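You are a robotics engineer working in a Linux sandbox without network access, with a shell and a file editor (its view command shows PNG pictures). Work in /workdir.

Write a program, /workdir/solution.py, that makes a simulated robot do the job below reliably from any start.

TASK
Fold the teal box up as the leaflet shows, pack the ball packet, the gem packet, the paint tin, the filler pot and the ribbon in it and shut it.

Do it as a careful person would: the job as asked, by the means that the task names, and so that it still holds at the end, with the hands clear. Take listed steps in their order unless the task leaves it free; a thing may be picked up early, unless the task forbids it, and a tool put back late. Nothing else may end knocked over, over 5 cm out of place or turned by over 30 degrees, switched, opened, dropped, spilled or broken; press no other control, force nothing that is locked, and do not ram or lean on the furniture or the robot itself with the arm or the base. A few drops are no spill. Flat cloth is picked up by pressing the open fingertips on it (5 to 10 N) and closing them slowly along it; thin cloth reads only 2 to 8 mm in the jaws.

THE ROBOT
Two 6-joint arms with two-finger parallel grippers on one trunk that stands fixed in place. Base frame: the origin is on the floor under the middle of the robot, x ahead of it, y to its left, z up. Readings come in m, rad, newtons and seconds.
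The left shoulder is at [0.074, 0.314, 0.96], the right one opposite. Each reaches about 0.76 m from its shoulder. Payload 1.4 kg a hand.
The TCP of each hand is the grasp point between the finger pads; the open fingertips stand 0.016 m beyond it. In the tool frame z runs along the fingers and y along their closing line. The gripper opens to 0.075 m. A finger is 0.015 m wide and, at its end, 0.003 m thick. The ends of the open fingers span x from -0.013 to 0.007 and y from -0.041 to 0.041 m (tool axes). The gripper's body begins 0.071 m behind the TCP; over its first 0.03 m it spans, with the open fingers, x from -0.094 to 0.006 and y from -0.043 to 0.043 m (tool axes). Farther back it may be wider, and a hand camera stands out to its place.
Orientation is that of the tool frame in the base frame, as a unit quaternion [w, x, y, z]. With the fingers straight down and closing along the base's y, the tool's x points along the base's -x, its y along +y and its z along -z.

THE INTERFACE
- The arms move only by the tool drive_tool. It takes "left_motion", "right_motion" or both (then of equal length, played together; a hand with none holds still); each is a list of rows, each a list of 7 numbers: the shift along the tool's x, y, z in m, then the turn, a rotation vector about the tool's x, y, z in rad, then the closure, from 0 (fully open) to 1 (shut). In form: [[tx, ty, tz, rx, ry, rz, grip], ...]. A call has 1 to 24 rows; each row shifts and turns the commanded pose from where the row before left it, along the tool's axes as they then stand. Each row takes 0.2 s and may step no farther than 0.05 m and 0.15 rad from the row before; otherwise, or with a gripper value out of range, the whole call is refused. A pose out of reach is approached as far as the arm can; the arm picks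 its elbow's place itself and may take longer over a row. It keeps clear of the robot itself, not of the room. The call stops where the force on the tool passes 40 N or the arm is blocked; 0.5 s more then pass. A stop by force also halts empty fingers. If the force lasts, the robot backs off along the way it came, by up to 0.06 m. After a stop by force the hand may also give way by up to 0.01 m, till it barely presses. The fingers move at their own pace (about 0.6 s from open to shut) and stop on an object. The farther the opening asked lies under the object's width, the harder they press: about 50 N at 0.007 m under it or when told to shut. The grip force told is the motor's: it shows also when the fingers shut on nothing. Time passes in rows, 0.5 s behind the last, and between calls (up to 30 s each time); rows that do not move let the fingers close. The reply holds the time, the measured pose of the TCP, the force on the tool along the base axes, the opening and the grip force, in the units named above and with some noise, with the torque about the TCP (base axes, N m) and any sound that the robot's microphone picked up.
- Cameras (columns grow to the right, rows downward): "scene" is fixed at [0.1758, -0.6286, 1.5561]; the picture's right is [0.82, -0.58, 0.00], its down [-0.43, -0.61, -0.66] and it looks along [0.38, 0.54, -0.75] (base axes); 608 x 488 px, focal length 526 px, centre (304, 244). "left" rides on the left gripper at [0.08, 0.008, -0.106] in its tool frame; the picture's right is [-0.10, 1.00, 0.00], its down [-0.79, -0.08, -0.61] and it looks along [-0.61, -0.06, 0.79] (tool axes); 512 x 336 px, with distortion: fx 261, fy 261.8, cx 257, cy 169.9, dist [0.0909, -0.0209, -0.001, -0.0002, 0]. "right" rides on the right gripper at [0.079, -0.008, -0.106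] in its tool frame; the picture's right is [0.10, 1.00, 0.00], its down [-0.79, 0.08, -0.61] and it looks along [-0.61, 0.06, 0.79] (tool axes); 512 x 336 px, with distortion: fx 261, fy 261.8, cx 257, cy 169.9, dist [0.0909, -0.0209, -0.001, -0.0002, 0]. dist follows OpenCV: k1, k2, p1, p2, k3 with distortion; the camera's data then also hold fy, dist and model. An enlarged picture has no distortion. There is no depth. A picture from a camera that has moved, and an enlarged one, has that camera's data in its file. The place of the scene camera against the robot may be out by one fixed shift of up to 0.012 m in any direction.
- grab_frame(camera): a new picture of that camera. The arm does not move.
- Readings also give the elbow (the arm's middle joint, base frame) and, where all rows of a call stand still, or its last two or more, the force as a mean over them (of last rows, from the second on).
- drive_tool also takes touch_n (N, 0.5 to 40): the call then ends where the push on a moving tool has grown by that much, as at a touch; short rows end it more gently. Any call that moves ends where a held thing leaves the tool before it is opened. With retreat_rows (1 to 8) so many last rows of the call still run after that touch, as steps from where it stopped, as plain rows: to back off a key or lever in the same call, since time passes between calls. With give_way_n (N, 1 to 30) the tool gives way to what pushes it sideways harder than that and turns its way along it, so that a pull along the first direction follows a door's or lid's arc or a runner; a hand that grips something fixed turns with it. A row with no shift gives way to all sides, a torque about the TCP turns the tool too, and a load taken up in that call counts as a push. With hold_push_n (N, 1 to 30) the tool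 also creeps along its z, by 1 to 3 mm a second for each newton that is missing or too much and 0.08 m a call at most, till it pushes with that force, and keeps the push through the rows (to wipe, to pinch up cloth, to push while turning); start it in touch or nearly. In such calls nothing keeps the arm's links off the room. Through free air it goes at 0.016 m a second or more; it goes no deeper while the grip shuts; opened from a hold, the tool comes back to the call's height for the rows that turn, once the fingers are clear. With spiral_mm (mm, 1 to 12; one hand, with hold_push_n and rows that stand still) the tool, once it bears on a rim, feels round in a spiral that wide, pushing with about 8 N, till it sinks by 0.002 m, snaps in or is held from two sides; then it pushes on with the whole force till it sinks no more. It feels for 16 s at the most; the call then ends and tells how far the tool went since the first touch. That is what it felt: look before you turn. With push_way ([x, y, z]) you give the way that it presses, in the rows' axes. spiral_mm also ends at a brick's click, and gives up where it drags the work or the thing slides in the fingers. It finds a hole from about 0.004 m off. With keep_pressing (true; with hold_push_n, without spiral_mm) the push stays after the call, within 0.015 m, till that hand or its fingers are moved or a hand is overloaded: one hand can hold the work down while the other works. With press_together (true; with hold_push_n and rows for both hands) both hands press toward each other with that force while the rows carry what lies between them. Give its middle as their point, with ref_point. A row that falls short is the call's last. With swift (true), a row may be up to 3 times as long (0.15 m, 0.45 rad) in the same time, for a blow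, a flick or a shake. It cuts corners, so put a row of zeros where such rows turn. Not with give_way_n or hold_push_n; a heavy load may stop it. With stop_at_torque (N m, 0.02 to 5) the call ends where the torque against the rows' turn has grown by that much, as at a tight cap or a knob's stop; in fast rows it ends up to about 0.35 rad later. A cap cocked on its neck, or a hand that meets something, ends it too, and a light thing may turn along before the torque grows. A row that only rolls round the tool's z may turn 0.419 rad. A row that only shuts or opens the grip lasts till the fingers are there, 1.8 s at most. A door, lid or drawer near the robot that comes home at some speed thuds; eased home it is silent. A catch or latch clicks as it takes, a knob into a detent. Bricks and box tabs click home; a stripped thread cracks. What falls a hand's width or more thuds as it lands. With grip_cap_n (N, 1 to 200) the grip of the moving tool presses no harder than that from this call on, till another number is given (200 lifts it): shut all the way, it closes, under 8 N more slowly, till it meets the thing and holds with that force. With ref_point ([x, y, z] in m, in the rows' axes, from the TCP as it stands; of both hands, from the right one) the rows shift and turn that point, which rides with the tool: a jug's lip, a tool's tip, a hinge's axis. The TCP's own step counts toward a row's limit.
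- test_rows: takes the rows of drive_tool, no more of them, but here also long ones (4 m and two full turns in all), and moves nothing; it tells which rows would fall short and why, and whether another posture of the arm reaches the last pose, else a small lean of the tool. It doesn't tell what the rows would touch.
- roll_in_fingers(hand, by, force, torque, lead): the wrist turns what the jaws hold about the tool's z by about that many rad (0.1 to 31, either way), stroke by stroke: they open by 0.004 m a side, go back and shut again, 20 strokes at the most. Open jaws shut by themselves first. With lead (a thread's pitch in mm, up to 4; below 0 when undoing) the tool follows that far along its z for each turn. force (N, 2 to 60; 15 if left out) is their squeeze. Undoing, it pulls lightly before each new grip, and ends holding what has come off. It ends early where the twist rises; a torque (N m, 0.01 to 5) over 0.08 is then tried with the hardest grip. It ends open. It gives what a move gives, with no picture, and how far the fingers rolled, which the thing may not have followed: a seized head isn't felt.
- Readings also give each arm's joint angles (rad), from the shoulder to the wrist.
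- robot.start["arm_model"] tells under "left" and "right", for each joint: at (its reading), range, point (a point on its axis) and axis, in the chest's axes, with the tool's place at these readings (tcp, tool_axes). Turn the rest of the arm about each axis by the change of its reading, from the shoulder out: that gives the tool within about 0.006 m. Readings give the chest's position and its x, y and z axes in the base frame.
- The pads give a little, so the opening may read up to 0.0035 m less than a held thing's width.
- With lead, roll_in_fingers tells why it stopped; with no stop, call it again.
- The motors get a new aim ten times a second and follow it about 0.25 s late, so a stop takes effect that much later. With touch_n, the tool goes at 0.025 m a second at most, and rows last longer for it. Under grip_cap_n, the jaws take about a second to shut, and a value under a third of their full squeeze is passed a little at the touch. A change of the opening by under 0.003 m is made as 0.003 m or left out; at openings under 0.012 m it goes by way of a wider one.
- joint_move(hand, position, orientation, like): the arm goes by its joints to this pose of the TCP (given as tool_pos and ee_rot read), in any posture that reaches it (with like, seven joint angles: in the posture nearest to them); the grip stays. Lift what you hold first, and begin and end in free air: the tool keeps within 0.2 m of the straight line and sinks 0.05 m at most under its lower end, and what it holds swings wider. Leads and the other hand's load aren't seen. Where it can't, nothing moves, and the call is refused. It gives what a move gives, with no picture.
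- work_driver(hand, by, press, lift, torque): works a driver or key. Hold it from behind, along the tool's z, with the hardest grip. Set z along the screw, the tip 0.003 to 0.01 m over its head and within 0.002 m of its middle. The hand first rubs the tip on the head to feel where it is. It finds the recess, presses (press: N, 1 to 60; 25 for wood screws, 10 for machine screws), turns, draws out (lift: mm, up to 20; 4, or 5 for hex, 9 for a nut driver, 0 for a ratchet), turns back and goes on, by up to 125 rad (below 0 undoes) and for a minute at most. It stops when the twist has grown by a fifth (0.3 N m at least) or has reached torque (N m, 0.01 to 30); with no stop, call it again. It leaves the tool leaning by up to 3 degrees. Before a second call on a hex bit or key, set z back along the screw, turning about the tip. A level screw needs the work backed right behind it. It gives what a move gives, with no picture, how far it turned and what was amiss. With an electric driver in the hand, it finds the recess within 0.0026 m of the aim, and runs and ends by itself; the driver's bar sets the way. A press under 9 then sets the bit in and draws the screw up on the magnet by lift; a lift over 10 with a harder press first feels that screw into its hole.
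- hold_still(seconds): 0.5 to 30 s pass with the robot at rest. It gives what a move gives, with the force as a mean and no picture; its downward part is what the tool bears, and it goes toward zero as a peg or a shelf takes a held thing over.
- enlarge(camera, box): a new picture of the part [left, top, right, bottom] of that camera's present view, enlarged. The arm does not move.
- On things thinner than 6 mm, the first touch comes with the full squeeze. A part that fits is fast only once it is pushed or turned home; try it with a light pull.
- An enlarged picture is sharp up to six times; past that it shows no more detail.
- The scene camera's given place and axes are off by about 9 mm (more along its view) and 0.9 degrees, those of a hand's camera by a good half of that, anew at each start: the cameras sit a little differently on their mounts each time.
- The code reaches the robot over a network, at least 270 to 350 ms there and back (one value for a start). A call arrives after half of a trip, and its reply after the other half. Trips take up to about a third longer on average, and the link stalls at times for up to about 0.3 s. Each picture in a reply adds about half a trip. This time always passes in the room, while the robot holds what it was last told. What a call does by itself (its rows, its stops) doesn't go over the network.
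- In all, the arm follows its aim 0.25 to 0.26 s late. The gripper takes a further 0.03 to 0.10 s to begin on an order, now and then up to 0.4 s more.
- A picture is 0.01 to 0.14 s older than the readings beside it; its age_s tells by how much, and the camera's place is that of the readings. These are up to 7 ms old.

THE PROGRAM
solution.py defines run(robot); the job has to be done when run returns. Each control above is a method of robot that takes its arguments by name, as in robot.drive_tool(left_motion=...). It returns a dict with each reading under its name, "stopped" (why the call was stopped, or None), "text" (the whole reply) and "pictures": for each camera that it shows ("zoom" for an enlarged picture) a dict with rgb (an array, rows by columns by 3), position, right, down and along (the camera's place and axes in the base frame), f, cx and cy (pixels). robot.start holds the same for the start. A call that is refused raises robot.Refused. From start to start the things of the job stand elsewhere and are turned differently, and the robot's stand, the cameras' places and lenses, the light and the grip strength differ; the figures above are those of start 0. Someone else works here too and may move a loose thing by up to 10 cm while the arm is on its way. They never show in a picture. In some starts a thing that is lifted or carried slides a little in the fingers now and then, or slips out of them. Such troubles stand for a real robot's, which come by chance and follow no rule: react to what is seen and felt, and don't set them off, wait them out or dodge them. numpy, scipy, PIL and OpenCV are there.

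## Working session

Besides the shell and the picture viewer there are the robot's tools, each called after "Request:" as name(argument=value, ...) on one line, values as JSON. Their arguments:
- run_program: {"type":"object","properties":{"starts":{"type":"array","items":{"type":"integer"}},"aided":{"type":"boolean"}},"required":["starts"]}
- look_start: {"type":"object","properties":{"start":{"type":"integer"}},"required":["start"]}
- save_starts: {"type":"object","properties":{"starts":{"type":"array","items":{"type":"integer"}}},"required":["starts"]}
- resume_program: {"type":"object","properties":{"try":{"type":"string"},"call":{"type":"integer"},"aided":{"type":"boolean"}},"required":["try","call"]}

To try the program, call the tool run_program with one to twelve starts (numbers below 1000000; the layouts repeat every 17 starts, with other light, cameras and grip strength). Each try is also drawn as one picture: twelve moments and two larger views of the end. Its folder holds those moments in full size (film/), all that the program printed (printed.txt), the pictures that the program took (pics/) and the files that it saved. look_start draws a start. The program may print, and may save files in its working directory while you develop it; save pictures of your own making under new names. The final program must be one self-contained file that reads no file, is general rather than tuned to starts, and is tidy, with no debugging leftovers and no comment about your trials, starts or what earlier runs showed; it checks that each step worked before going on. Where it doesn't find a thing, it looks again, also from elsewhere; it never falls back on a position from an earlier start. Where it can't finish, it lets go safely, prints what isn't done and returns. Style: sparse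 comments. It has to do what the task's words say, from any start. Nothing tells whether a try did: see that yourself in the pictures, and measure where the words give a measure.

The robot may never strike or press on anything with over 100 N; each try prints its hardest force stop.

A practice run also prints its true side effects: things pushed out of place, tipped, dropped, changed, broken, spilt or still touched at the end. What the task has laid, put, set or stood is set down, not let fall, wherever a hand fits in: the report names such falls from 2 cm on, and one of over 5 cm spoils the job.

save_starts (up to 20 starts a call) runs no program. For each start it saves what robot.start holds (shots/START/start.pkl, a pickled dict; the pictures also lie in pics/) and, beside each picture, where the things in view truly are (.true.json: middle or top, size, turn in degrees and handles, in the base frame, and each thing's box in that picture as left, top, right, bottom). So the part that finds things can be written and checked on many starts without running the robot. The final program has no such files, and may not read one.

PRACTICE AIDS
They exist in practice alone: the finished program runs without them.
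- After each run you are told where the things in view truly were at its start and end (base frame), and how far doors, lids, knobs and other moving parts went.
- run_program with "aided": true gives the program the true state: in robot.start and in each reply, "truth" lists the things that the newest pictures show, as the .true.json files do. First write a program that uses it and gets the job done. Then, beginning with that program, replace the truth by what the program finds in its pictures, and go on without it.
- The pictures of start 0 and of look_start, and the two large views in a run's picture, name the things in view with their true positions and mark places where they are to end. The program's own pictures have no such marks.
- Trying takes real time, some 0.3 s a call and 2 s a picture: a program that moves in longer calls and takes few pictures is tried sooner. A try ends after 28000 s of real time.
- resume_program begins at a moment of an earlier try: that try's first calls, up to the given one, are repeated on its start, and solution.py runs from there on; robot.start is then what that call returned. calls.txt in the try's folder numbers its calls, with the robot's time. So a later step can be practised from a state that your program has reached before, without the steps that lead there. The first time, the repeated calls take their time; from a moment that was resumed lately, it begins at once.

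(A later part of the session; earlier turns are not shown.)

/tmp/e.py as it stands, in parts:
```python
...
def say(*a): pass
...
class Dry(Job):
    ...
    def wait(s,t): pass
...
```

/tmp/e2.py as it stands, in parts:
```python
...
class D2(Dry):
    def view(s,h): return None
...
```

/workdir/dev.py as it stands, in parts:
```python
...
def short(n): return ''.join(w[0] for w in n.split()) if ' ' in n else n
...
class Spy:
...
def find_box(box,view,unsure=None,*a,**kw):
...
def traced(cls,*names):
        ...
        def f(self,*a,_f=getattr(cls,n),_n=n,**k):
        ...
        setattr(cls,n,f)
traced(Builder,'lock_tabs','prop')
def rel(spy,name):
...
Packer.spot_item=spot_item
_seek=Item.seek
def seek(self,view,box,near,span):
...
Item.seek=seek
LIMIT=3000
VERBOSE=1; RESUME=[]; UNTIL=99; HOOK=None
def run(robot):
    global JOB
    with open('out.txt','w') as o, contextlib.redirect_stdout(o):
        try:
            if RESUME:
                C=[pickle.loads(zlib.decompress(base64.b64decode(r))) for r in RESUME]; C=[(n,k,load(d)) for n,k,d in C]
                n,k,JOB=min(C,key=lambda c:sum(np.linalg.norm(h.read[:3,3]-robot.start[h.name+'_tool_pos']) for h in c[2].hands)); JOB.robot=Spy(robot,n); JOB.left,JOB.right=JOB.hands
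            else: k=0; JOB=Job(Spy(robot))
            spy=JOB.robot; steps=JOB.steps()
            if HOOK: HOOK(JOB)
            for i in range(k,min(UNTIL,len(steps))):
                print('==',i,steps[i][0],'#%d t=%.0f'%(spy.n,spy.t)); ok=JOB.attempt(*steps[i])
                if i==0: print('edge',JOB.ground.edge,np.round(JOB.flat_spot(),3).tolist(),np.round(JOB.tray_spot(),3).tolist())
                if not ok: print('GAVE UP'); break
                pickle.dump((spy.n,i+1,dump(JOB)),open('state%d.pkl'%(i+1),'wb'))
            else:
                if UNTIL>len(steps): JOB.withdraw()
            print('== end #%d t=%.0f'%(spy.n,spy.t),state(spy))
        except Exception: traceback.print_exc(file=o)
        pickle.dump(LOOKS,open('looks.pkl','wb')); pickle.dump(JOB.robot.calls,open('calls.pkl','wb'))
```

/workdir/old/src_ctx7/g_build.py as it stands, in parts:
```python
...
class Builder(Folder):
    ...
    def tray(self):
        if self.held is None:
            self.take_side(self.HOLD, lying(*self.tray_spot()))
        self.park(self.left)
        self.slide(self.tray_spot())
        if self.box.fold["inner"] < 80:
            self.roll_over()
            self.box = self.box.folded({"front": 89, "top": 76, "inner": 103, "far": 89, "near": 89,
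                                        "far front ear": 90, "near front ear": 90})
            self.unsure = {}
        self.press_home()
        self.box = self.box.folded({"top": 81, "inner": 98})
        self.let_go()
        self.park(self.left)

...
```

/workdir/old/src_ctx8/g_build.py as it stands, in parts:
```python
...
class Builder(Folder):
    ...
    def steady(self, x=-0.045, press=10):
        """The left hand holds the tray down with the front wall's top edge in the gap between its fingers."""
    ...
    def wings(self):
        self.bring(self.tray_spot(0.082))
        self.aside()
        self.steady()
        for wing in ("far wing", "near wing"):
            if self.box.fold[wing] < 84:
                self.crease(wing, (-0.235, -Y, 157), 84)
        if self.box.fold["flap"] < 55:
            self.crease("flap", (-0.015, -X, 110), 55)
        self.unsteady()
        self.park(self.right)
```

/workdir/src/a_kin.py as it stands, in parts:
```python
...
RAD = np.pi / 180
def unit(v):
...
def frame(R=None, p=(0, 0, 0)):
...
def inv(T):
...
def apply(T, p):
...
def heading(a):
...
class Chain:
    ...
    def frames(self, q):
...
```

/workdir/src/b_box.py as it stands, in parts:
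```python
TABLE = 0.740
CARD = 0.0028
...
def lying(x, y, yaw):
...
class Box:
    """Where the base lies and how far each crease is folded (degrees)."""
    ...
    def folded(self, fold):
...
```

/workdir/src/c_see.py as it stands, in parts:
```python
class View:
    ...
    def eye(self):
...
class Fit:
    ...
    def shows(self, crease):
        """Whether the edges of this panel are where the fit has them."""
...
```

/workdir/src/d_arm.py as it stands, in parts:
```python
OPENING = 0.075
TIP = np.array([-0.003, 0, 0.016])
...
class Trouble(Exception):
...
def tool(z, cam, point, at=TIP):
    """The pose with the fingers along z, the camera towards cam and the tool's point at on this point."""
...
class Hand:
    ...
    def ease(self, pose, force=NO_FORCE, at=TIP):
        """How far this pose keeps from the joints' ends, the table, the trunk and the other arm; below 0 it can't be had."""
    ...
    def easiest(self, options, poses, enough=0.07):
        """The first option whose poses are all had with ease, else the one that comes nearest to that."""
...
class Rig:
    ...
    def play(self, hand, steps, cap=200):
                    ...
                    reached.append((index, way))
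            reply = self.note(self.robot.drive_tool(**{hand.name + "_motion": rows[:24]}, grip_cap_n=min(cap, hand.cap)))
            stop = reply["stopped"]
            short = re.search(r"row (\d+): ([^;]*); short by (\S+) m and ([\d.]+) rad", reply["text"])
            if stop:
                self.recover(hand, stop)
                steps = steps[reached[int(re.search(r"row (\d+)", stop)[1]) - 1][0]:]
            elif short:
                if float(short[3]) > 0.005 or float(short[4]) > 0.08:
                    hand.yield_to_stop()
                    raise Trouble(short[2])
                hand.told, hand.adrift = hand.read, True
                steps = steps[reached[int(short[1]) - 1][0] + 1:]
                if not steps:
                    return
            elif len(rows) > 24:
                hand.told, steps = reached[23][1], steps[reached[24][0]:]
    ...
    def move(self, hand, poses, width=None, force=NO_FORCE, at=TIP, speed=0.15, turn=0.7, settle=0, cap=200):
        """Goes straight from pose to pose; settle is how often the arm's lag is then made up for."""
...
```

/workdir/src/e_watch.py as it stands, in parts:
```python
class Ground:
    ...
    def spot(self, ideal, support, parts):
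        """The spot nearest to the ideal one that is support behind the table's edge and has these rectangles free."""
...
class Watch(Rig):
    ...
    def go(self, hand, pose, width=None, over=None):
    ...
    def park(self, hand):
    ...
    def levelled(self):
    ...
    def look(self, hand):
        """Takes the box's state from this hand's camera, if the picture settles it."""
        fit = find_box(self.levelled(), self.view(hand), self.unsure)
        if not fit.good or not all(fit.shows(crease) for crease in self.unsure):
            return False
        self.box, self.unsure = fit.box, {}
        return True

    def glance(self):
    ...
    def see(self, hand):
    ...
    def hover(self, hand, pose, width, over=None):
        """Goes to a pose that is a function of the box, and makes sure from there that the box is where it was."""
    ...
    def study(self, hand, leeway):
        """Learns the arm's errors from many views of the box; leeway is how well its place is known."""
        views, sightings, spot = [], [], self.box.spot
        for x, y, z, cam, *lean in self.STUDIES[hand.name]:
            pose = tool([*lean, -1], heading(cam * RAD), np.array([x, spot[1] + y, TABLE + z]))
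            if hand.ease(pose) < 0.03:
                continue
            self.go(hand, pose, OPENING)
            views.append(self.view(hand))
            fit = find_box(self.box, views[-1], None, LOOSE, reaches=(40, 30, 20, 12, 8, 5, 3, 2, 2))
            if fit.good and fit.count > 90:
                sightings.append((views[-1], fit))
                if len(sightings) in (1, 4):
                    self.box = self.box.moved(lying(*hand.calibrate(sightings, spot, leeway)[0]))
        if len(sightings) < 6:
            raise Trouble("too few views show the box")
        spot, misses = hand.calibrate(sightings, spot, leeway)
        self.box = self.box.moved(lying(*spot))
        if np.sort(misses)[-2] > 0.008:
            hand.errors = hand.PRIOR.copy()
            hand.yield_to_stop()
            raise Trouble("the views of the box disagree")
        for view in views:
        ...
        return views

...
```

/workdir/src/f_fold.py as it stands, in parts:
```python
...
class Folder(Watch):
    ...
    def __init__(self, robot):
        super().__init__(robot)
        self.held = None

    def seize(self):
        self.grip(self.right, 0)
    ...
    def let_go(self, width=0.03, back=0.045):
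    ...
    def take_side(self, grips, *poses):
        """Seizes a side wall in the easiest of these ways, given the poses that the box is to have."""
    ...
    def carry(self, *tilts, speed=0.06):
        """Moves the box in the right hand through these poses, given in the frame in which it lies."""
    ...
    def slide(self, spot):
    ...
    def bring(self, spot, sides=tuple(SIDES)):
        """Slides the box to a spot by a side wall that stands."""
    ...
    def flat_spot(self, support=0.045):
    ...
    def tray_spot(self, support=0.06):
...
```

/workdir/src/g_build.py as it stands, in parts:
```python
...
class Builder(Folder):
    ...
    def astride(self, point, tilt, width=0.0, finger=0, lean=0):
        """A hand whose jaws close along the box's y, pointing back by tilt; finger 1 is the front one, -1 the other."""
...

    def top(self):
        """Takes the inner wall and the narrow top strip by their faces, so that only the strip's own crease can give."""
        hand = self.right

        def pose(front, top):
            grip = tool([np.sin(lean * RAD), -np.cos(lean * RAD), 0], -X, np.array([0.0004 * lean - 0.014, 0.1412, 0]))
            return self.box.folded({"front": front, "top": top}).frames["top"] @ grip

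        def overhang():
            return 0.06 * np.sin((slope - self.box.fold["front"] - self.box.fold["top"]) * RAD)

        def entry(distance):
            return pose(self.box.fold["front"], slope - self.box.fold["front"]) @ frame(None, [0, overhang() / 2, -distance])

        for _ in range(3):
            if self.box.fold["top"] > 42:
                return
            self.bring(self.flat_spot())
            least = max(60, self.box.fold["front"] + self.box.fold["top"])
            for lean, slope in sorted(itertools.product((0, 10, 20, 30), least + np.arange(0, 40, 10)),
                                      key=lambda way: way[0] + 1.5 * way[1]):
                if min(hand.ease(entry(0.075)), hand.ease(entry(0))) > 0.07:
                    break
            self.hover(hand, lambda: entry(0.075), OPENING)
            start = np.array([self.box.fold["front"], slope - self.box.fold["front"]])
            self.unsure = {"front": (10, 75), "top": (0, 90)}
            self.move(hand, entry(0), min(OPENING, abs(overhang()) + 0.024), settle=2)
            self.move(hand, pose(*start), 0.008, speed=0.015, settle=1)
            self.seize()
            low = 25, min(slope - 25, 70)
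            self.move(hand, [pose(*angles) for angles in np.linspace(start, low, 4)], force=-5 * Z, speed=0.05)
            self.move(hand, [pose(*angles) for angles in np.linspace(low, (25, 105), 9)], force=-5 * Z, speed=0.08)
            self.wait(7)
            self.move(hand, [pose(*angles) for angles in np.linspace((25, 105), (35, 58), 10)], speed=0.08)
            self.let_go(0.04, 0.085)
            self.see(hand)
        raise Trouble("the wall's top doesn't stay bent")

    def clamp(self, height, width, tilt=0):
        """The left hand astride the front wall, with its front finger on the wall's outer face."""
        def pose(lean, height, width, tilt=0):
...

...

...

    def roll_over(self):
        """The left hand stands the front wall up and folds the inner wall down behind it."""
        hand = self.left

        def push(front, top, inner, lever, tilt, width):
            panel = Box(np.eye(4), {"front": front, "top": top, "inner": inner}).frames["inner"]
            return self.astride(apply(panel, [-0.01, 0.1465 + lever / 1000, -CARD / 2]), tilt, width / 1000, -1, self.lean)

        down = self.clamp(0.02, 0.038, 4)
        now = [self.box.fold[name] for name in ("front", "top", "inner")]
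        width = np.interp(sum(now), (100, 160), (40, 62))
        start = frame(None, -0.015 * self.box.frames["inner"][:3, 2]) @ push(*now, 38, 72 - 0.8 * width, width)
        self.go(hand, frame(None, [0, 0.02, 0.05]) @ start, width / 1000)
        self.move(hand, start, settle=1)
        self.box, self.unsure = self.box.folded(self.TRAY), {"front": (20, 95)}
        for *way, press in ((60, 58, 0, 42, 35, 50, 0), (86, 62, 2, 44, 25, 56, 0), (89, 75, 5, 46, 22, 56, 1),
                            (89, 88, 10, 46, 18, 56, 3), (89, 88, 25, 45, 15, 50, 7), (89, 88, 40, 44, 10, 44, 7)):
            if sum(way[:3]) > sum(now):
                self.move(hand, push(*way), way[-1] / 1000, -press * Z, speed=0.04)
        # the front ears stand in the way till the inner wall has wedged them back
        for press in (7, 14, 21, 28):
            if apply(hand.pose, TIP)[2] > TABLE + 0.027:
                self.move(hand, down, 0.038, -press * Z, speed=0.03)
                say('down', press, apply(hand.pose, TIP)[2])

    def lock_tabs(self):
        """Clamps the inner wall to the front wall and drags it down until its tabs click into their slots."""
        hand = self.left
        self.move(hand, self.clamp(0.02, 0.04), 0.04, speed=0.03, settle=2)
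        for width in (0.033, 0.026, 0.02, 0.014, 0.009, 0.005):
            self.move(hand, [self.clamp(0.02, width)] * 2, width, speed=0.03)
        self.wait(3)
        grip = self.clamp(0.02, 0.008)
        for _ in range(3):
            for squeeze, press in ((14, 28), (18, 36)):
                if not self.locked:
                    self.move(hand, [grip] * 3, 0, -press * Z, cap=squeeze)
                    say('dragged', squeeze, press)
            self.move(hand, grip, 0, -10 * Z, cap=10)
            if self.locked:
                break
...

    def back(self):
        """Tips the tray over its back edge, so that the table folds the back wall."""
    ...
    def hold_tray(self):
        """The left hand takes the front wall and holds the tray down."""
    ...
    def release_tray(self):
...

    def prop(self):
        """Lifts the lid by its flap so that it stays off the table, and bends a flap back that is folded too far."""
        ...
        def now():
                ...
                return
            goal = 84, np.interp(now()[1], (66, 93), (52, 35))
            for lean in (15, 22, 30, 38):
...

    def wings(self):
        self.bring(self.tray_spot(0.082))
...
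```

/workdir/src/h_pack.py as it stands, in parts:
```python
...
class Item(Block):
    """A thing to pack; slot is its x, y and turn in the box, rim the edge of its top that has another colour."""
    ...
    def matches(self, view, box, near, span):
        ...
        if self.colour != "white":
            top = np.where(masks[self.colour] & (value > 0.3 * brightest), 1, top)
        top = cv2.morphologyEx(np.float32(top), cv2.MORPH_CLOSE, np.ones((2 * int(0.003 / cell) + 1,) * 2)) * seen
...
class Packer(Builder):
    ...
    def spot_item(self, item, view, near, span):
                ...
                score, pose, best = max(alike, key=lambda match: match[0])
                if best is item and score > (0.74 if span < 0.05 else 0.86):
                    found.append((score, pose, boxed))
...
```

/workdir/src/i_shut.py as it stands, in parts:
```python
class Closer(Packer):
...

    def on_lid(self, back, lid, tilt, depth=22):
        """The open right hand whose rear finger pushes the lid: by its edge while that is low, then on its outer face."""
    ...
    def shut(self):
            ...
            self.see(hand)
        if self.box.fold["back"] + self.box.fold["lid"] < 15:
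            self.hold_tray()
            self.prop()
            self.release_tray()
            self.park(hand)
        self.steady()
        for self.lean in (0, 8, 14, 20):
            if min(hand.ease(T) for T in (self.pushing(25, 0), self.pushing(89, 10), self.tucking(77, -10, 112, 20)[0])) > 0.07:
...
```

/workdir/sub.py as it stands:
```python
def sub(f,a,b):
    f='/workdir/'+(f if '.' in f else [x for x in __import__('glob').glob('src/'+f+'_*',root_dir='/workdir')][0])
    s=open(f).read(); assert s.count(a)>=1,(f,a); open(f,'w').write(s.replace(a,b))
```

View /workdir/pics/t.png

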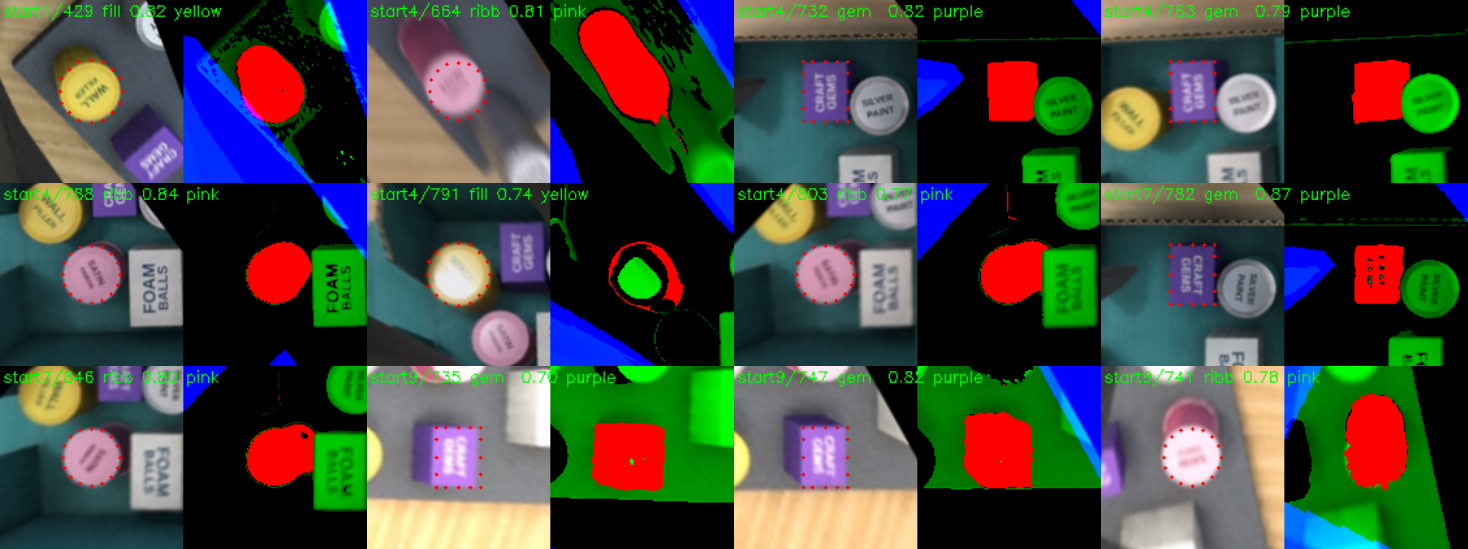

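```bash
cd /workdir && python3 - <<'E'
import sys; sys.path.insert(0,'.')
from sub import sub
sub('h','(value > 0.3 * brightest)','(value > 0.55 * brightest)')
sub('h','score > (0.74 if span < 0.05 else 0.86)','score > (0.86 if span > 0.05 and item.colour == "white" else 0.7)')
s=open('dev.py').read(); a=s.index('_seek=Item.seek'); b=s.index('LIMIT=3000'); open('dev.py','w').write(s[:a]+s[b:])
sub('d','float(short[3]) > 0.005 or float(short[4]) > 0.08','float(short[3]) > 0.008 or float(short[4]) > 0.15')
E
export OMP_NUM_THREADS=1; (python3 /tmp/t2.py 0 & python3 /tmp/t2.py 1; wait); python3 /tmp/t2r.py; cat /tmp/c.py /tmp/e2.py
```

```text
time 2.174160266645027
068_start5 fill 1/1 1.00
069_start1 fill 2/2 0.79
069_start14 ball 1/1 0.99
069_start2 pain 1/1 0.95
069_start9 fill 1/1 1.00
070_start2 ball 3/3 1.00 | fill 4/4 0.95 | gem  5/5 1.00 | pain 7/7 0.99 | ribb 6/6 1.00
070_start4 ball 11/11 1.00 | fill 23/25 0.98 | gem  17/17 0.86 | pain 17/17 0.95 | ribb 26/26 0.91
070_start7 ball 15/15 0.94 | fill 18/18 0.99 | gem  16/16 0.86 | pain 8/8 0.98 | ribb 15/15 1.00
070_start9 fill 5/5 0.95 | gem  2/3 0.95 | pain 4/4 0.99 | ribb 3/3 0.96
[('070_start4/791', 'fill'), ('070_start9/735', 'gem '), ('070_start4/792', 'fill')]
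exec(open('/tmp/e.py').read().split("if __"+"name__")[0])
def hand_gap(P,w):
    x,y,z=(P*1e3).T; d=16-z; w=w*500; y=np.abs(y)
    fin=np.max([(-13-.93*d-x)*.73,x-7,w-y,(y-w-3-.325*d)*.95,-d,d-87],0)
    body=np.max([-94-x,x-6,y-43,z+71,-101-z],0)
    mot=np.maximum(np.hypot(x+44,y)-36,np.maximum(z+101,-200-z))
    cam=np.max([60-x,x-97,y-22,z+90,-120-z],0)
    return np.min([fin,body,mot,cam],0)
def gaps(box,pose,w,skip=()):
    out={}
    for i,n in enumerate(NAMES):
        if n in skip: continue
        P=apply(inv(pose)@box.frames[n],RIM_AT[RIM_PANEL==i])
        if len(P): out[n]=hand_gap(P,w).min()
    out['table']=(apply(pose,hand_hull(w))[:,2].min()-TABLE)*1e3
    k=min(out,key=out.get); return out[k],k
exec(open('/tmp/e.py').read().split("if __"+"name__")[0])
def say(*a): pass
class D2(Dry):
    def view(s,h): return None
    def look(s,h):
        if 'lid' in s.unsure and len(s.unsure)==1: s.box=s.box.folded({'lid':90}); s.unsure={}
        if 'lid' in s.unsure: s.box=s.box.folded({'back':25,'flap':63}); s.unsure={}
        return Dry.look(s,h)
    def spot_item(s,item,view,near,span):
        if item.pose is None: t=s.tr[item.name]; item.pose=frame(rot(Z*t['yaw']*RAD),[*(np.array(t['centre'][:2])+[.002,0]),BOARD])
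        if s.margin(item.pose[None,:3,3])>0 and item.name not in s.seats: item.pose=s.last; s.seats[item.name]=inv(s.box.pose)@item.pose
        return True
    def holding(s,a): return True
    def plan_pick(s,item):
        s.tag=item.name[:3]; r=Job.plan_pick(s,item); s.pk=r[0]; return r
    def plan_place(s,item,hold,across):
        t0=time.time(); p=Job.plan_place(s,item,hold,across); T=p@hold; s.last=frame(rot(Z*np.arctan2(T[1,0],T[0,0])),[*T[:2,3],TABLE+CARD])
        d=lambda p:'%d/%d'%(np.arctan2(p[1,0],p[0,0])/RAD%360,np.arccos(-p[2,2])/RAD+.5)
        s.out[item.name]='%s %s>%s %s w%d c%.0f'%(item.name[:3],d(s.pk),d(p),(apply(inv(s.box.pose),T[:3,3])[:2]*1e3).round().astype(int),across*1e3,1e3*s.clearance(item,apply(p,hand_hull(across+.008)))); s.dt=time.time()-t0
        return p
Item.seek=lambda *a:None
def dry2(k,b,lim=.03):
    j=D2(r); j.log={}; j.out={}; j.tr=shot_truth(k); j.clicks=2; j.box=Box(lying(*b,0),Builder.TRAY|{'near back ear':88,'far back ear':88,'back':5}); j.tray_spot=lambda s=0:(*b,0); j.ground=R(); j.ground.spot=lambda *a:(.35,b[1]+.04,0); j.tag='park'; j.park(j.left); j.park(j.right)
    def grip(hand,w,cap=200): Job.grip(j,hand,w,cap); hand.opening=max(hand.opening,.008) if hand is j.left else hand.opening
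    j.grip=grip
    for n,f in j.steps()[8:]:
        j.tag=n
        try: f()
        except Trouble as t: print('TROUBLE',n,t)
    print(k,b,'%.1fs'%j.dt,' | '.join(j.out.values())); print('   ','; '.join('%s/%s/%s %.2f %s'%(k[0].replace('the ',''),k[1],k[2],v[0],v[1]) for k,v in j.log.items() if v[0]<lim))
if __name__=='__main__':
    for k,b in eval(sys.argv[1]): dry2(k,b)
```

```bash
cd /workdir && python3 o.py 070_start7 10 | cut -c1-220; python3 o.py 070_start11 2 | cut -c1-200 | head -30; cat /tmp/e.py
```

```text
#### 070_start7
== 10 shutting the lid #792 t=1648
  ! #809 right hand out of reach, : row 19 (row 19: the arm would meet the other arm; short by 0.017 m and 0.07 rad)
Trouble with shutting the lid: the arm would meet the other arm
  ! #810 left hand out of reach, : row 1 (row 1: the arm would meet the other arm; short by 0.017 m and 0.035 rad)
The left hand can't withdraw: the arm would meet the other arm
 #818 r n118 0.75 UNSHOWN e(-1 -9 0.4 z-0.6) back 5/6 lid -4/-2 flap 67/56
 #821 r n249 0.78 e(2 -9 -0.4 z-0.6) back 4/6 lid 0/-2 flap 46/56
 #833 r n65 0.52 BAD e(5 -6 0.8 z-2.9) flap 46/56
  ! #844 right hand out of reach, : row 19 (row 19: the arm would meet the other arm; short by 0.014 m and 0.07 rad)
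Trouble with shutting the lid: the arm would meet the other arm
  ! #845 left hand out of reach, : row 1 (row 1: the arm would meet the other arm; short by 0.021 m and 0.035 rad)
The left hand can't withdraw: the arm would meet the other arm
 #853 r n151 0.90 e(3 -6 -1.1 z-1.0) back 2/7 lid 3/-2 flap 57/56
  ! #870 right hand out of reach, : row 19 (row 19: the arm would meet the other arm; short by 0.018 m and 0.07 rad)
Trouble with shutting the lid: the arm would meet the other arm
  ! #871 left hand out of reach, : row 1 (row 1: the arm would meet the other arm; short by 0.02 m and 0.035 rad)
The left hand can't withdraw: the arm would meet the other arm
 #879 r n146 0.88 e(4 -4 -1.5 z-0.4) back 3/10 lid 5/-2 flap 57/56 fw 82/85
  ! #896 right hand out of reach, : row 19 (row 19: the arm would meet the other arm; short by 0.018 m and 0.07 rad)
Trouble with shutting the lid: the arm would meet the other arm
  ! #897 left hand out of reach, : row 1 (row 1: the arm would meet the other arm; short by 0.019 m and 0.035 rad)
The left hand can't withdraw: the arm would meet the other arm
GAVE UP
== end #904 t=1894 T(0.385 -0.019 -1) back 10 flap 56 nbe 88 nw 91 fbe 88 fw 85
#### 070_start11
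== 2 gauging the left arm #140 t=283
Trouble with gauging the left arm: too few views show the box
Trouble with gauging the left arm: too few views show the box
Trouble with gauging the left arm: too few views show the box
Trouble with gauging the left arm: too few views show the box
GAVE UP
== end #214 t=492 T(0.362 -0.242 -1) near 76 far 85 fbe -7
exec(open('/workdir/tlib.py').read())
import inspect
np.set_printoptions(precision=2)
class R: pass
def say(*a): pass
r=R(); r.start=pickle.load(open('shots/7/start.pkl','rb'))
def why(h,q):
    m=np.minimum(q-h.chain.range[:,0],h.chain.range[:,1]-q); e=h.room(q)
    if m.min()<=e+1e-9: i=m.argmin(); return 'J%d%s'%(i+1,'-' if q[i]<h.chain.range[i].mean() else '+')
    o=h.others; h.others=o+9*np.array([1,0,0,0]); e2=h.room(q); h.others=o
    return 'plate' if e2<=e+1e-9 else 'other'
class Dry(Job):
    log={}
    def play(s,hand,steps,cap=200):
        fr=[f for f in inspect.stack(0)[1:] if f.function not in('move','travel','go','grip','hover','carry','turn')][0]
        for q,w in steps:
            e=hand.room(q); k=(s.tag,hand.name[0],fr.function)
            if e<s.log.get(k,(9,))[0]: s.log[k]=(e,why(hand,q),fr.lineno)
        hand.told=hand.chain.forward(steps[-1][0]); hand.read=hand.chain.forward(hand.joints(hand.want)); hand.opening=max(.002,steps[-1][1])
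        for h,o in (s.hands,s.hands[::-1]): h.others=o.balls(o.read)
    def wait(s,t): pass
    def anchor(s,h): pass
    def look(s,h):
        s.box=s.box.folded({k:{'ear':85,'ont':36,'ack':25,'ing':min(88,s.box.fold[k]+30),'lap':min(65,s.box.fold[k]+30)}.get(k[-3:],80) if k not in SIDES else 80 for k in s.unsure}); s.unsure={}; return True
    def ear(s,name,*a): s.tag=name; Job.ear(s,name,*a)
    def crease(s,name,*a): s.tag=name; Job.crease(s,name,*a)
    def press_home(s):
        try: Job.press_home(s)
        except Trouble: pass
def dry(a,b,steps=slice(3,8),lim=.04):
    j=Dry(r); j.log={}; j.box=Box(lying(*a),{'near':78,'far':78}); j.flat_spot=lambda s=0:a; j.tray_spot=lambda s=0:b; j.tag='park'; j.park(j.left); j.park(j.right)
    for n,f in j.steps()[steps]:
        j.tag=n; f()
    print(a,b,'; '.join('%s/%s/%s %.2f %s'%(k[0].replace('the ',''),k[1],k[2],v[0],v[1]) for k,v in j.log.items() if v[0]<lim))
    return j
if __name__=='__main__':
  for a,b in (((.41,-.17),(.40,-.03)),((.40,-.17),(.44,-.03)),((.38,-.17),(.385,-.03)),((.41,-.30),(.40,-.19)),((.41,-.24),(.40,-.12))): dry((*a,0),(*b,0))
```

```bash
cd /workdir && python3 - <<'E'
import sys; sys.path.insert(0,'.')
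from sub import sub
s=open('src/g_build.py').read()
a=s.index('    def top(self)'); b=s.index('    def clamp(self')
s=s[:a]+'''    def top(self):
        """Takes the inner wall and the narrow top strip by their faces, so that only the strip's own crease can give."""
        hand, depth, press = self.right, 0.142, 2 * Y - 6 * Z

        def pose(front, top):
            point = np.array([0.0004 * lean - 0.014, depth + 0.01 * np.sin(lean * RAD), 0])
            grip = tool([np.sin(lean * RAD), -np.cos(lean * RAD), 0], -X, point)
            return self.box.folded({"front": front, "top": top}).frames["top"] @ grip

        def path(*corners):
            return [pose(*angles) for a, b in zip(corners, corners[1:]) for angles in np.linspace(a, b, 7)[1:]]

        def overhang():
            return 0.06 * np.sin((slope - self.box.fold["front"] - self.box.fold["top"]) * RAD)

        def entry(distance):
            return pose(self.box.fold["front"], slope - self.box.fold["front"]) @ frame(None, [0, overhang() / 2, -distance])

        for _ in range(4):
            if self.box.fold["top"] > 42:
                return
            self.bring(self.flat_spot())
            least = max(60, self.box.fold["front"] + self.box.fold["top"])
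            for lean, slope in sorted(itertools.product((0, 10, 20, 30), least + np.arange(0, 40, 10)),
                                      key=lambda way: way[0] + 1.5 * way[1]):
                if min(hand.ease(entry(0.075)), hand.ease(entry(0))) > 0.07:
                    break
            self.hover(hand, lambda: entry(0.075), OPENING)
            start = self.box.fold["front"], slope - self.box.fold["front"]
            self.unsure = {"front": (10, 75), "top": (0, 90)}
            self.move(hand, entry(0), min(OPENING, abs(overhang()) + 0.024), settle=2)
            self.move(hand, pose(*start), 0.008, speed=0.015, settle=1)
            self.seize()
            self.move(hand, path(start, (26, min(slope - 26, 70)), (27, 76)), force=press, speed=0.06)
            say('top', lean, slope, hand.pose[2, 3] - hand.want[2, 3])
            # a hand that stays high has the front wall in its grip too
            if hand.pose[2, 3] > hand.want[2, 3] + 0.018:
                self.move(hand, path((27, 76), start), speed=0.08)
                depth += 0.003
            else:
                self.move(hand, path((27, 76), (25, 105)), force=press, speed=0.08)
                self.wait(7)
                self.move(hand, path((25, 105), (35, 58)), speed=0.08)
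            self.let_go(0.04, 0.085)
            self.see(hand)
        raise Trouble("the wall's top doesn't stay bent")

'''+s[b:]
a=s.index('    def roll_over(self)'); b=s.index('    def back(self')
s=s[:a]+'''    def roll_over(self):
        """One finger of the left hand stands the front wall up, the other folds the inner wall down behind it."""
        hand, before = self.left, self.box

        def push(front, height, tilt, width):
            wall = Box(np.eye(4), {"front": front}).frames["front"]
            return self.astride(apply(wall, [-0.01, 0.0865 + height / 1000, -CARD / 2]), tilt, width / 1000, 1, self.lean)

        down = self.clamp(0.02, 0.038, 4)
        width = np.interp(sum(before.fold[name] for name in ("front", "top", "inner")), (100, 160), (0.04, 0.062))
        point = apply(inv(before.pose) @ before.frames["inner"], [-0.01, 0.1845, -0.015 - CARD / 2])
        start = self.astride(point, 72 - 800 * width, width, -1, self.lean)
        self.go(hand, frame(None, [0, 0.02, 0.05]) @ start, width)
        self.move(hand, start, settle=1)
        self.box, self.unsure = before.folded(self.TRAY), {"front": (20, 95)}
        self.rivals = [(before.fold, {"front": (20, 95), "top": (30, 130)})]
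        self.move(self.right, self.right.want, force=2 * Y)
        for *way, forward, press in ((50, 45, 58, 56, 0, 0), (65, 42, 52, 56, 2, 0), (80, 41, 46, 55, 3, 0), (89, 41, 40, 55, 4, 0),
                                     (89, 42, 28, 56, 4, 0), (89, 42, 18, 56, 3, 0), (89, 38, 14, 55, 2, 3),
                                     (89, 30, 12, 50, 1, 6), (89, 25, 8, 44, 0, 7)):
            if way[0] > before.fold["front"]:
                self.move(hand, push(*way), way[-1] / 1000, -forward * Y - press * Z, speed=0.04)
                say('roll', way, (apply(inv(self.box.pose) @ hand.pose, TIP) - apply(inv(self.box.pose) @ hand.want, TIP)) * 1e3)
        self.move(self.right, self.right.want)
        # the front ears stand in the way till the inner wall has wedged them back
        for press in (7, 14, 21):
            if apply(hand.pose, TIP)[2] > TABLE + 0.027:
                self.move(hand, down, 0.038, -press * Z, speed=0.03)
                say('down', press, apply(hand.pose, TIP)[2])

    def lock_tabs(self):
        """Clamps the inner wall to the front wall and drags it down until its tabs click into their slots."""
        hand = self.left
        self.move(hand, self.clamp(0.02, 0.04), 0.04, speed=0.03, settle=2)
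        for width in (0.033, 0.026, 0.02, 0.014, 0.009, 0.005):
            self.move(hand, [self.clamp(0.02, width)] * 2, width, speed=0.03)
        self.wait(3)
        for squeeze, press in ((13, 26), (18, 32), (10, 26), (24, 36)):
            if not self.locked:
                self.move(hand, self.clamp(0.022, 0.012), 0.016, settle=1)
                self.grip(hand, 0, cap=squeeze)
                say('closed', hand.opening, hand.squeeze)
                self.move(hand, [self.clamp(0.02, 0.008)] * 4, 0, -press * Z, cap=squeeze)
                say('dragged', squeeze, press)
                self.move(hand, hand.want, 0, -8 * Z, cap=squeeze)
        self.move(hand, hand.want, 0.04, hand.force)
        self.move(hand, [self.clamp(0.02, 0.055), self.clamp(0.1, 0.055)], OPENING)

    def tray(self):
        for last in (False, False, True):
            if not self.locked:
                self.see(self.right)
                if self.box.fold["front"] < 80 < self.box.fold["inner"]:
                    self.box, self.unsure = self.box.folded({"top": 55}), {"inner": (0, 100)}
                self.take_side(self.HOLD, lying(*self.tray_spot()))
                self.slide(self.tray_spot())
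                if self.box.fold["front"] < 80:
                    self.roll_over()
                else:
                    self.go(self.left, self.clamp(0.1, 0.055), OPENING)
                self.lock_tabs()
            if self.locked:
                self.box, self.unsure, self.rivals = self.box.folded(self.TRAY), {}, []
            self.park(self.left)
            if self.held:
                self.carry(np.eye(4))
                self.let_go()
            self.see(self.right)
            if self.locked or last and self.clicks and self.box.fold["front"] > 86:
                return
        raise Trouble("the tabs don't click")

'''+s[b:]
a=s.index('    def prop(self)'); b=s.index('    def wings(self')
prop=s[a:b]; s=s[:a]+s[b:]
prop=prop.replace("goal = 84, np.interp(now()[1], (66, 93), (52, 35))","goal = 84, np.interp(now()[1], (50, 66, 72, 93), (66, 66, 52, 35))")
open('src/g_build.py','w').write(s)
sub('i','    def on_lid(self',prop+'    def on_lid(self')
sub('i','''        if self.box.fold["back"] + self.box.fold["lid"] < 15:
            self.hold_tray()
            self.prop()
            self.release_tray()
            self.park(hand)
        self.steady()
''','''        self.steady()
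        if self.box.fold["back"] + self.box.fold["lid"] < 100:
            self.prop()
''')
sub('e','''        fit = find_box(self.levelled(), self.view(hand), self.unsure)
        if not fit.good or not all(fit.shows(crease) for crease in self.unsure):
            return False
        self.box, self.unsure = fit.box, {}
        return True
''','''        view, fits = self.view(hand), []
        for fold, unsure in [({}, self.unsure), *self.rivals]:
            fit = find_box(self.levelled().folded(fold), view, unsure)
            if fit.good and all(fit.shows(crease) for crease in unsure):
                fits.append(fit)
        if fits:
            self.box, self.unsure, self.rivals = max(fits, key=lambda fit: fit.count * fit.share).box, {}, []
        return bool(fits)
''')
sub('e','''        self.unsure = {}
        self.ground''','''        # the range of each crease that has moved unseen, and other states that the box may have sprung to
        self.unsure, self.rivals = {}, []
        self.ground''')
sub('e','''            pose = tool([*lean, -1], heading(cam * RAD), np.array([x, spot[1] + y, TABLE + z]))
            if hand.ease(pose) < 0.03:
''','''            point = np.array([x, spot[1] + y, TABLE + z])
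            out = unit((point - hand.chain.point[0]) * [1, 1, 0])
            poses = [tool([*lean, -1] + 0.12 * k * out, heading(cam * RAD), point - 0.025 * k * out) for k in range(4)]
            pose = hand.easiest(poses, lambda pose: [pose], 0.03)
            if hand.ease(pose) < 0.03:
''')
sub('e','fit.count > 90','fit.count > 75')
sub('f','        self.held = None\n\n    def seize','        self.held, self.lean = None, 0\n\n    def seize')
sub('dev.py',"traced(Builder,'lock_tabs','prop')","traced(Builder,'lock_tabs'); traced(Closer,'prop')")
sub('dev.py',"JOB.robot=Spy(robot,n); JOB.left,JOB.right=JOB.hands","JOB.robot=Spy(robot,n); JOB.left,JOB.right=JOB.hands; JOB.__dict__.setdefault('rivals',[])")
E
sed -i 's/^Item.seek=.*//; s/def view(s,h): return None/def view(s,h): return None\n    def peek(s): return None/' /tmp/e2.py; python3 /tmp/e2.py "((7,(.39,-.03)),(4,(.39,-.12)),(9,(.43,-.03)),(11,(.38,-.17)))"; sed -i 's/    for n,f in j.steps()\[steps\]:\n        j.tag=n; f()//' /tmp/e.py; python3 - <<'E'
s=open('/tmp/e.py').read()
s=s.replace("j.tag=n; f()\n","j.tag=n\n        try: f()\n        except Trouble as t: j.clicks=2; j.box=j.box.folded(j.TRAY)\n").replace("s.unsure={}; return True","s.unsure={}; s.rivals=[]; return True")
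open('/tmp/e.py','w').write(s)
E
python3 /tmp/e.py
```

```text
7 (0.39, -0.03) 1.0s bal 250/18>180/17 [38 26] w40 c7 | gem 250/18>180/17 [-42  -4] w34 c11 | pai 160/18>90/17 [-30  41] w45 c5 | fil 175/18>90/24 [-23 -51] w48 c8 | rib 175/18>59/10 [ 26 -23] w44 c5
    shutting lid/l/steady 0.01 J4+
4 (0.39, -0.12) 1.0s bal 132/18>180/17 [38 26] w40 c7 | gem 132/18>180/10 [-42  -4] w34 c19 | pai 177/25>90/17 [-30  41] w45 c5 | fil 177/18>90/24 [-23 -51] w48 c8 | rib 162/18>59/10 [ 26 -23] w44 c5
    
9 (0.43, -0.03) 1.0s bal 192/37>90/17 [26 26] w58 c4 | gem 102/37>180/24 [-42  -4] w34 c10 | pai 178/18>105/24 [-38  37] w45 c-0 | fil 162/18>90/24 [-23 -51] w48 c8 | rib 178/18>105/24 [ 34 -27] w44 c4
    packing/l/overview 0.01 J4+
11 (0.38, -0.17) 1.1s bal 232/18>180/17 [38 26] w40 c7 | gem 232/18>180/10 [-42  -4] w34 c19 | pai 172/18>90/17 [-30  41] w45 c5 | fil 142/18>90/24 [-23 -51] w48 c8 | rib 172/18>105/24 [ 34 -27] w44 c4
    shutting lid/r/swing_lid 0.01 J4+
(0.41, -0.17, 0) (0.4, -0.03, 0) far front ear/r/ear 0.03 J6+; far front ear/r/seize 0.03 J6+
(0.4, -0.17, 0) (0.44, -0.03, 0) back wall/r/take_side 0.01 J4+
(0.38, -0.17, 0) (0.385, -0.03, 0) 
(0.41, -0.3, 0) (0.4, -0.19, 0) inner wall/r/take_side 0.01 plate; inner wall/l/lock_tabs -0.29 J3-; inner wall/l/park 0.03 J3-; back wall/r/back 0.02 J6-
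(0.41, -0.24, 0) (0.4, -0.12, 0) 
```

```bash
cd /workdir && ./mk.py -r 070 10 -v 2
```

```text
resume /workdir/runs/070_start4 call 746
resume /workdir/runs/070_start7 call 792
```

Request:
resume_program(try="070_start7", call=792, aided=true)

```text
start 7: the program ran to its end; ended at 1773 s after 41 calls; force stops 2, the hardest at 42 N; side effects: none; picture: runs/071_start7/film.png
truly, at the start (base frame, m): teal box middle [0.4, -0.177, 0.741], turned 173.0 degrees; ball packet middle [0.422, 0.274, 0.758], turned 70.0 degrees; teal box inside top [0.4, -0.179, 0.743], turned 173.0 degrees; gem packet middle [0.511, 0.283, 0.757], turned 70.0 degrees; paint tin middle [0.561, 0.179, 0.758], turned 70.0 degrees; filler pot middle [0.589, 0.254, 0.758], turned 70.0 degrees; ribbon middle [0.483, 0.208, 0.757], turned 70.0 degrees; teal box right front ear middle [0.306, -0.053, 0.741], turned to -0.0 degrees (shut 90.0, open 0.0); teal box right side middle [0.292, -0.165, 0.741], turned to -0.0 degrees (shut 90.0, open 0.0); teal box front wall middle [0.413, -0.065, 0.741], turned to -0.0 degrees (shut 90.0, open 0.0); teal box wall top middle [0.417, -0.035, 0.741], turned to -0.0 degrees (shut 90.0, open 0.0); teal box inner wall middle [0.42, -0.006, 0.741], turned to -0.0 degrees (shut 90.0, open 0.0); supplies board middle [0.486, 0.25, 0.758], turned 70.0 degrees; teal box right back ear middle [0.279, -0.276, 0.741], turned to 0.0 degrees (shut 90.0, open 0.0); teal box back wall middle [0.386, -0.29, 0.741], turned to -0.0 degrees (shut 90.0, open 0.0); teal box left front ear middle [0.52, -0.078, 0.741], turned to -0.0 degrees (shut 90.0, open 0.0)
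truly, at the end (base frame, m): teal box middle [0.349, 0.012, 0.741], turned -155.0 degrees; ball packet middle [0.371, 0.052, 0.753], turned 24.0 degrees; teal box inside top [0.35, 0.011, 0.743], turned -155.0 degrees; gem packet middle [0.315, -0.009, 0.752], turned 25.0 degrees; paint tin middle [0.305, 0.034, 0.753], turned 18.0 degrees; filler pot middle [0.352, -0.049, 0.753], turned 4.0 degrees; ribbon middle [0.384, -0.001, 0.752], turned -12.0 degrees; teal box right lid wing middle [0.374, -0.223, 0.766], turned to 90.8 degrees (shut 90.0, open 0.0); teal box lid flap middle [0.481, -0.272, 0.766], turned to 60.5 degrees (shut 90.0, open 0.0); supplies board middle [0.486, 0.25, 0.758], turned 70.0 degrees; teal box lid middle [0.442, -0.189, 0.745], turned to -1.5 degrees (shut 90.0, open 0.0); teal box left lid wing middle [0.515, -0.158, 0.766], turned to 85.0 degrees (shut 90.0, open 0.0); teal box wall top middle [0.314, 0.088, 0.795], turned to 81.8 degrees (shut 90.0, open 0.0); teal box right back ear middle [0.337, -0.087, 0.768], turned to 86.7 degrees (shut 90.0, open 0.0); teal box front wall middle [0.313, 0.091, 0.768], turned to 89.5 degrees (shut 90.0, open 0.0)
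truly, parts that move: teal box right front ear turns from 90 (shut) to 0 (open) degrees: -0 at the start, -0.6 to 130.5 on the way, 89.6 at the end; teal box right side turns from 90 (shut) to 0 (open) degrees: -0 at the start, -0 to 123.1 on the way, 89.7 at the end; teal box front wall turns from 90 (shut) to 0 (open) degrees: -0 at the start, -4.7 to 90.5 on the way, 89.5 at the end; teal box wall top turns from 90 (shut) to 0 (open) degrees: -0 at the start, -0.1 to 101.7 on the way, 81.8 at the end; teal box inner wall turns from 90 (shut) to 0 (open) degrees: -0 at the start, -2 to 107.7 on the way, 97.3 at the end; teal box right back ear turns from 90 (shut) to 0 (open) degrees: 0 at the start, 0 to 148 on the way, 86.7 at the end; teal box back wall turns from 90 (shut) to 0 (open) degrees: -0 at the start, -0.8 to 88.1 on the way, 1 at the end; teal box left front ear turns from 90 (shut) to 0 (open) degrees: -0 at the start, -20.6 to 130.8 on the way, 89.6 at the end
```

```bash
cd /workdir && python3 o.py 071 | cut -c1-220
```

```text
#### 071_start7
== 10 shutting the lid #792 t=1649
 #795 l n171 0.97 e(9 -13 -0.5 z-2.4)
 #797 l n309 0.90 e(11 -14 -0.7 z-2.8)
  ! #798 left hand out of reach, : row 2 (row 2: the arm would meet the robot's body; short by 0.02 m and 0.0 rad)
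Trouble with shutting the lid: the arm would meet the robot's body
 #807 l n315 0.92 e(10 -13 -0.7 z-2.6)
  ! #808 left hand out of reach, : row 2 (row 2: the arm would meet the robot's body; short by 0.016 m and 0.0 rad)
Trouble with shutting the lid: the arm would meet the robot's body
 #816 l n315 0.92 e(10 -13 -0.7 z-2.1)
  ! #817 left hand out of reach, : row 2 (row 2: the arm would meet the robot's body; short by 0.017 m and 0.0 rad)
Trouble with shutting the lid: the arm would meet the robot's body
 #826 l n317 0.92 e(10 -13 -0.7 z-2.0)
  ! #827 left hand out of reach, : row 2 (row 2: the arm would meet the robot's body; short by 0.017 m and 0.0 rad)
Trouble with shutting the lid: the arm would meet the robot's body
GAVE UP
== end #833 t=1773 T(0.349 0.012 25) front 90 top 82 flap 60 nbe 87 nw 91 ffe 90 fw 85
```

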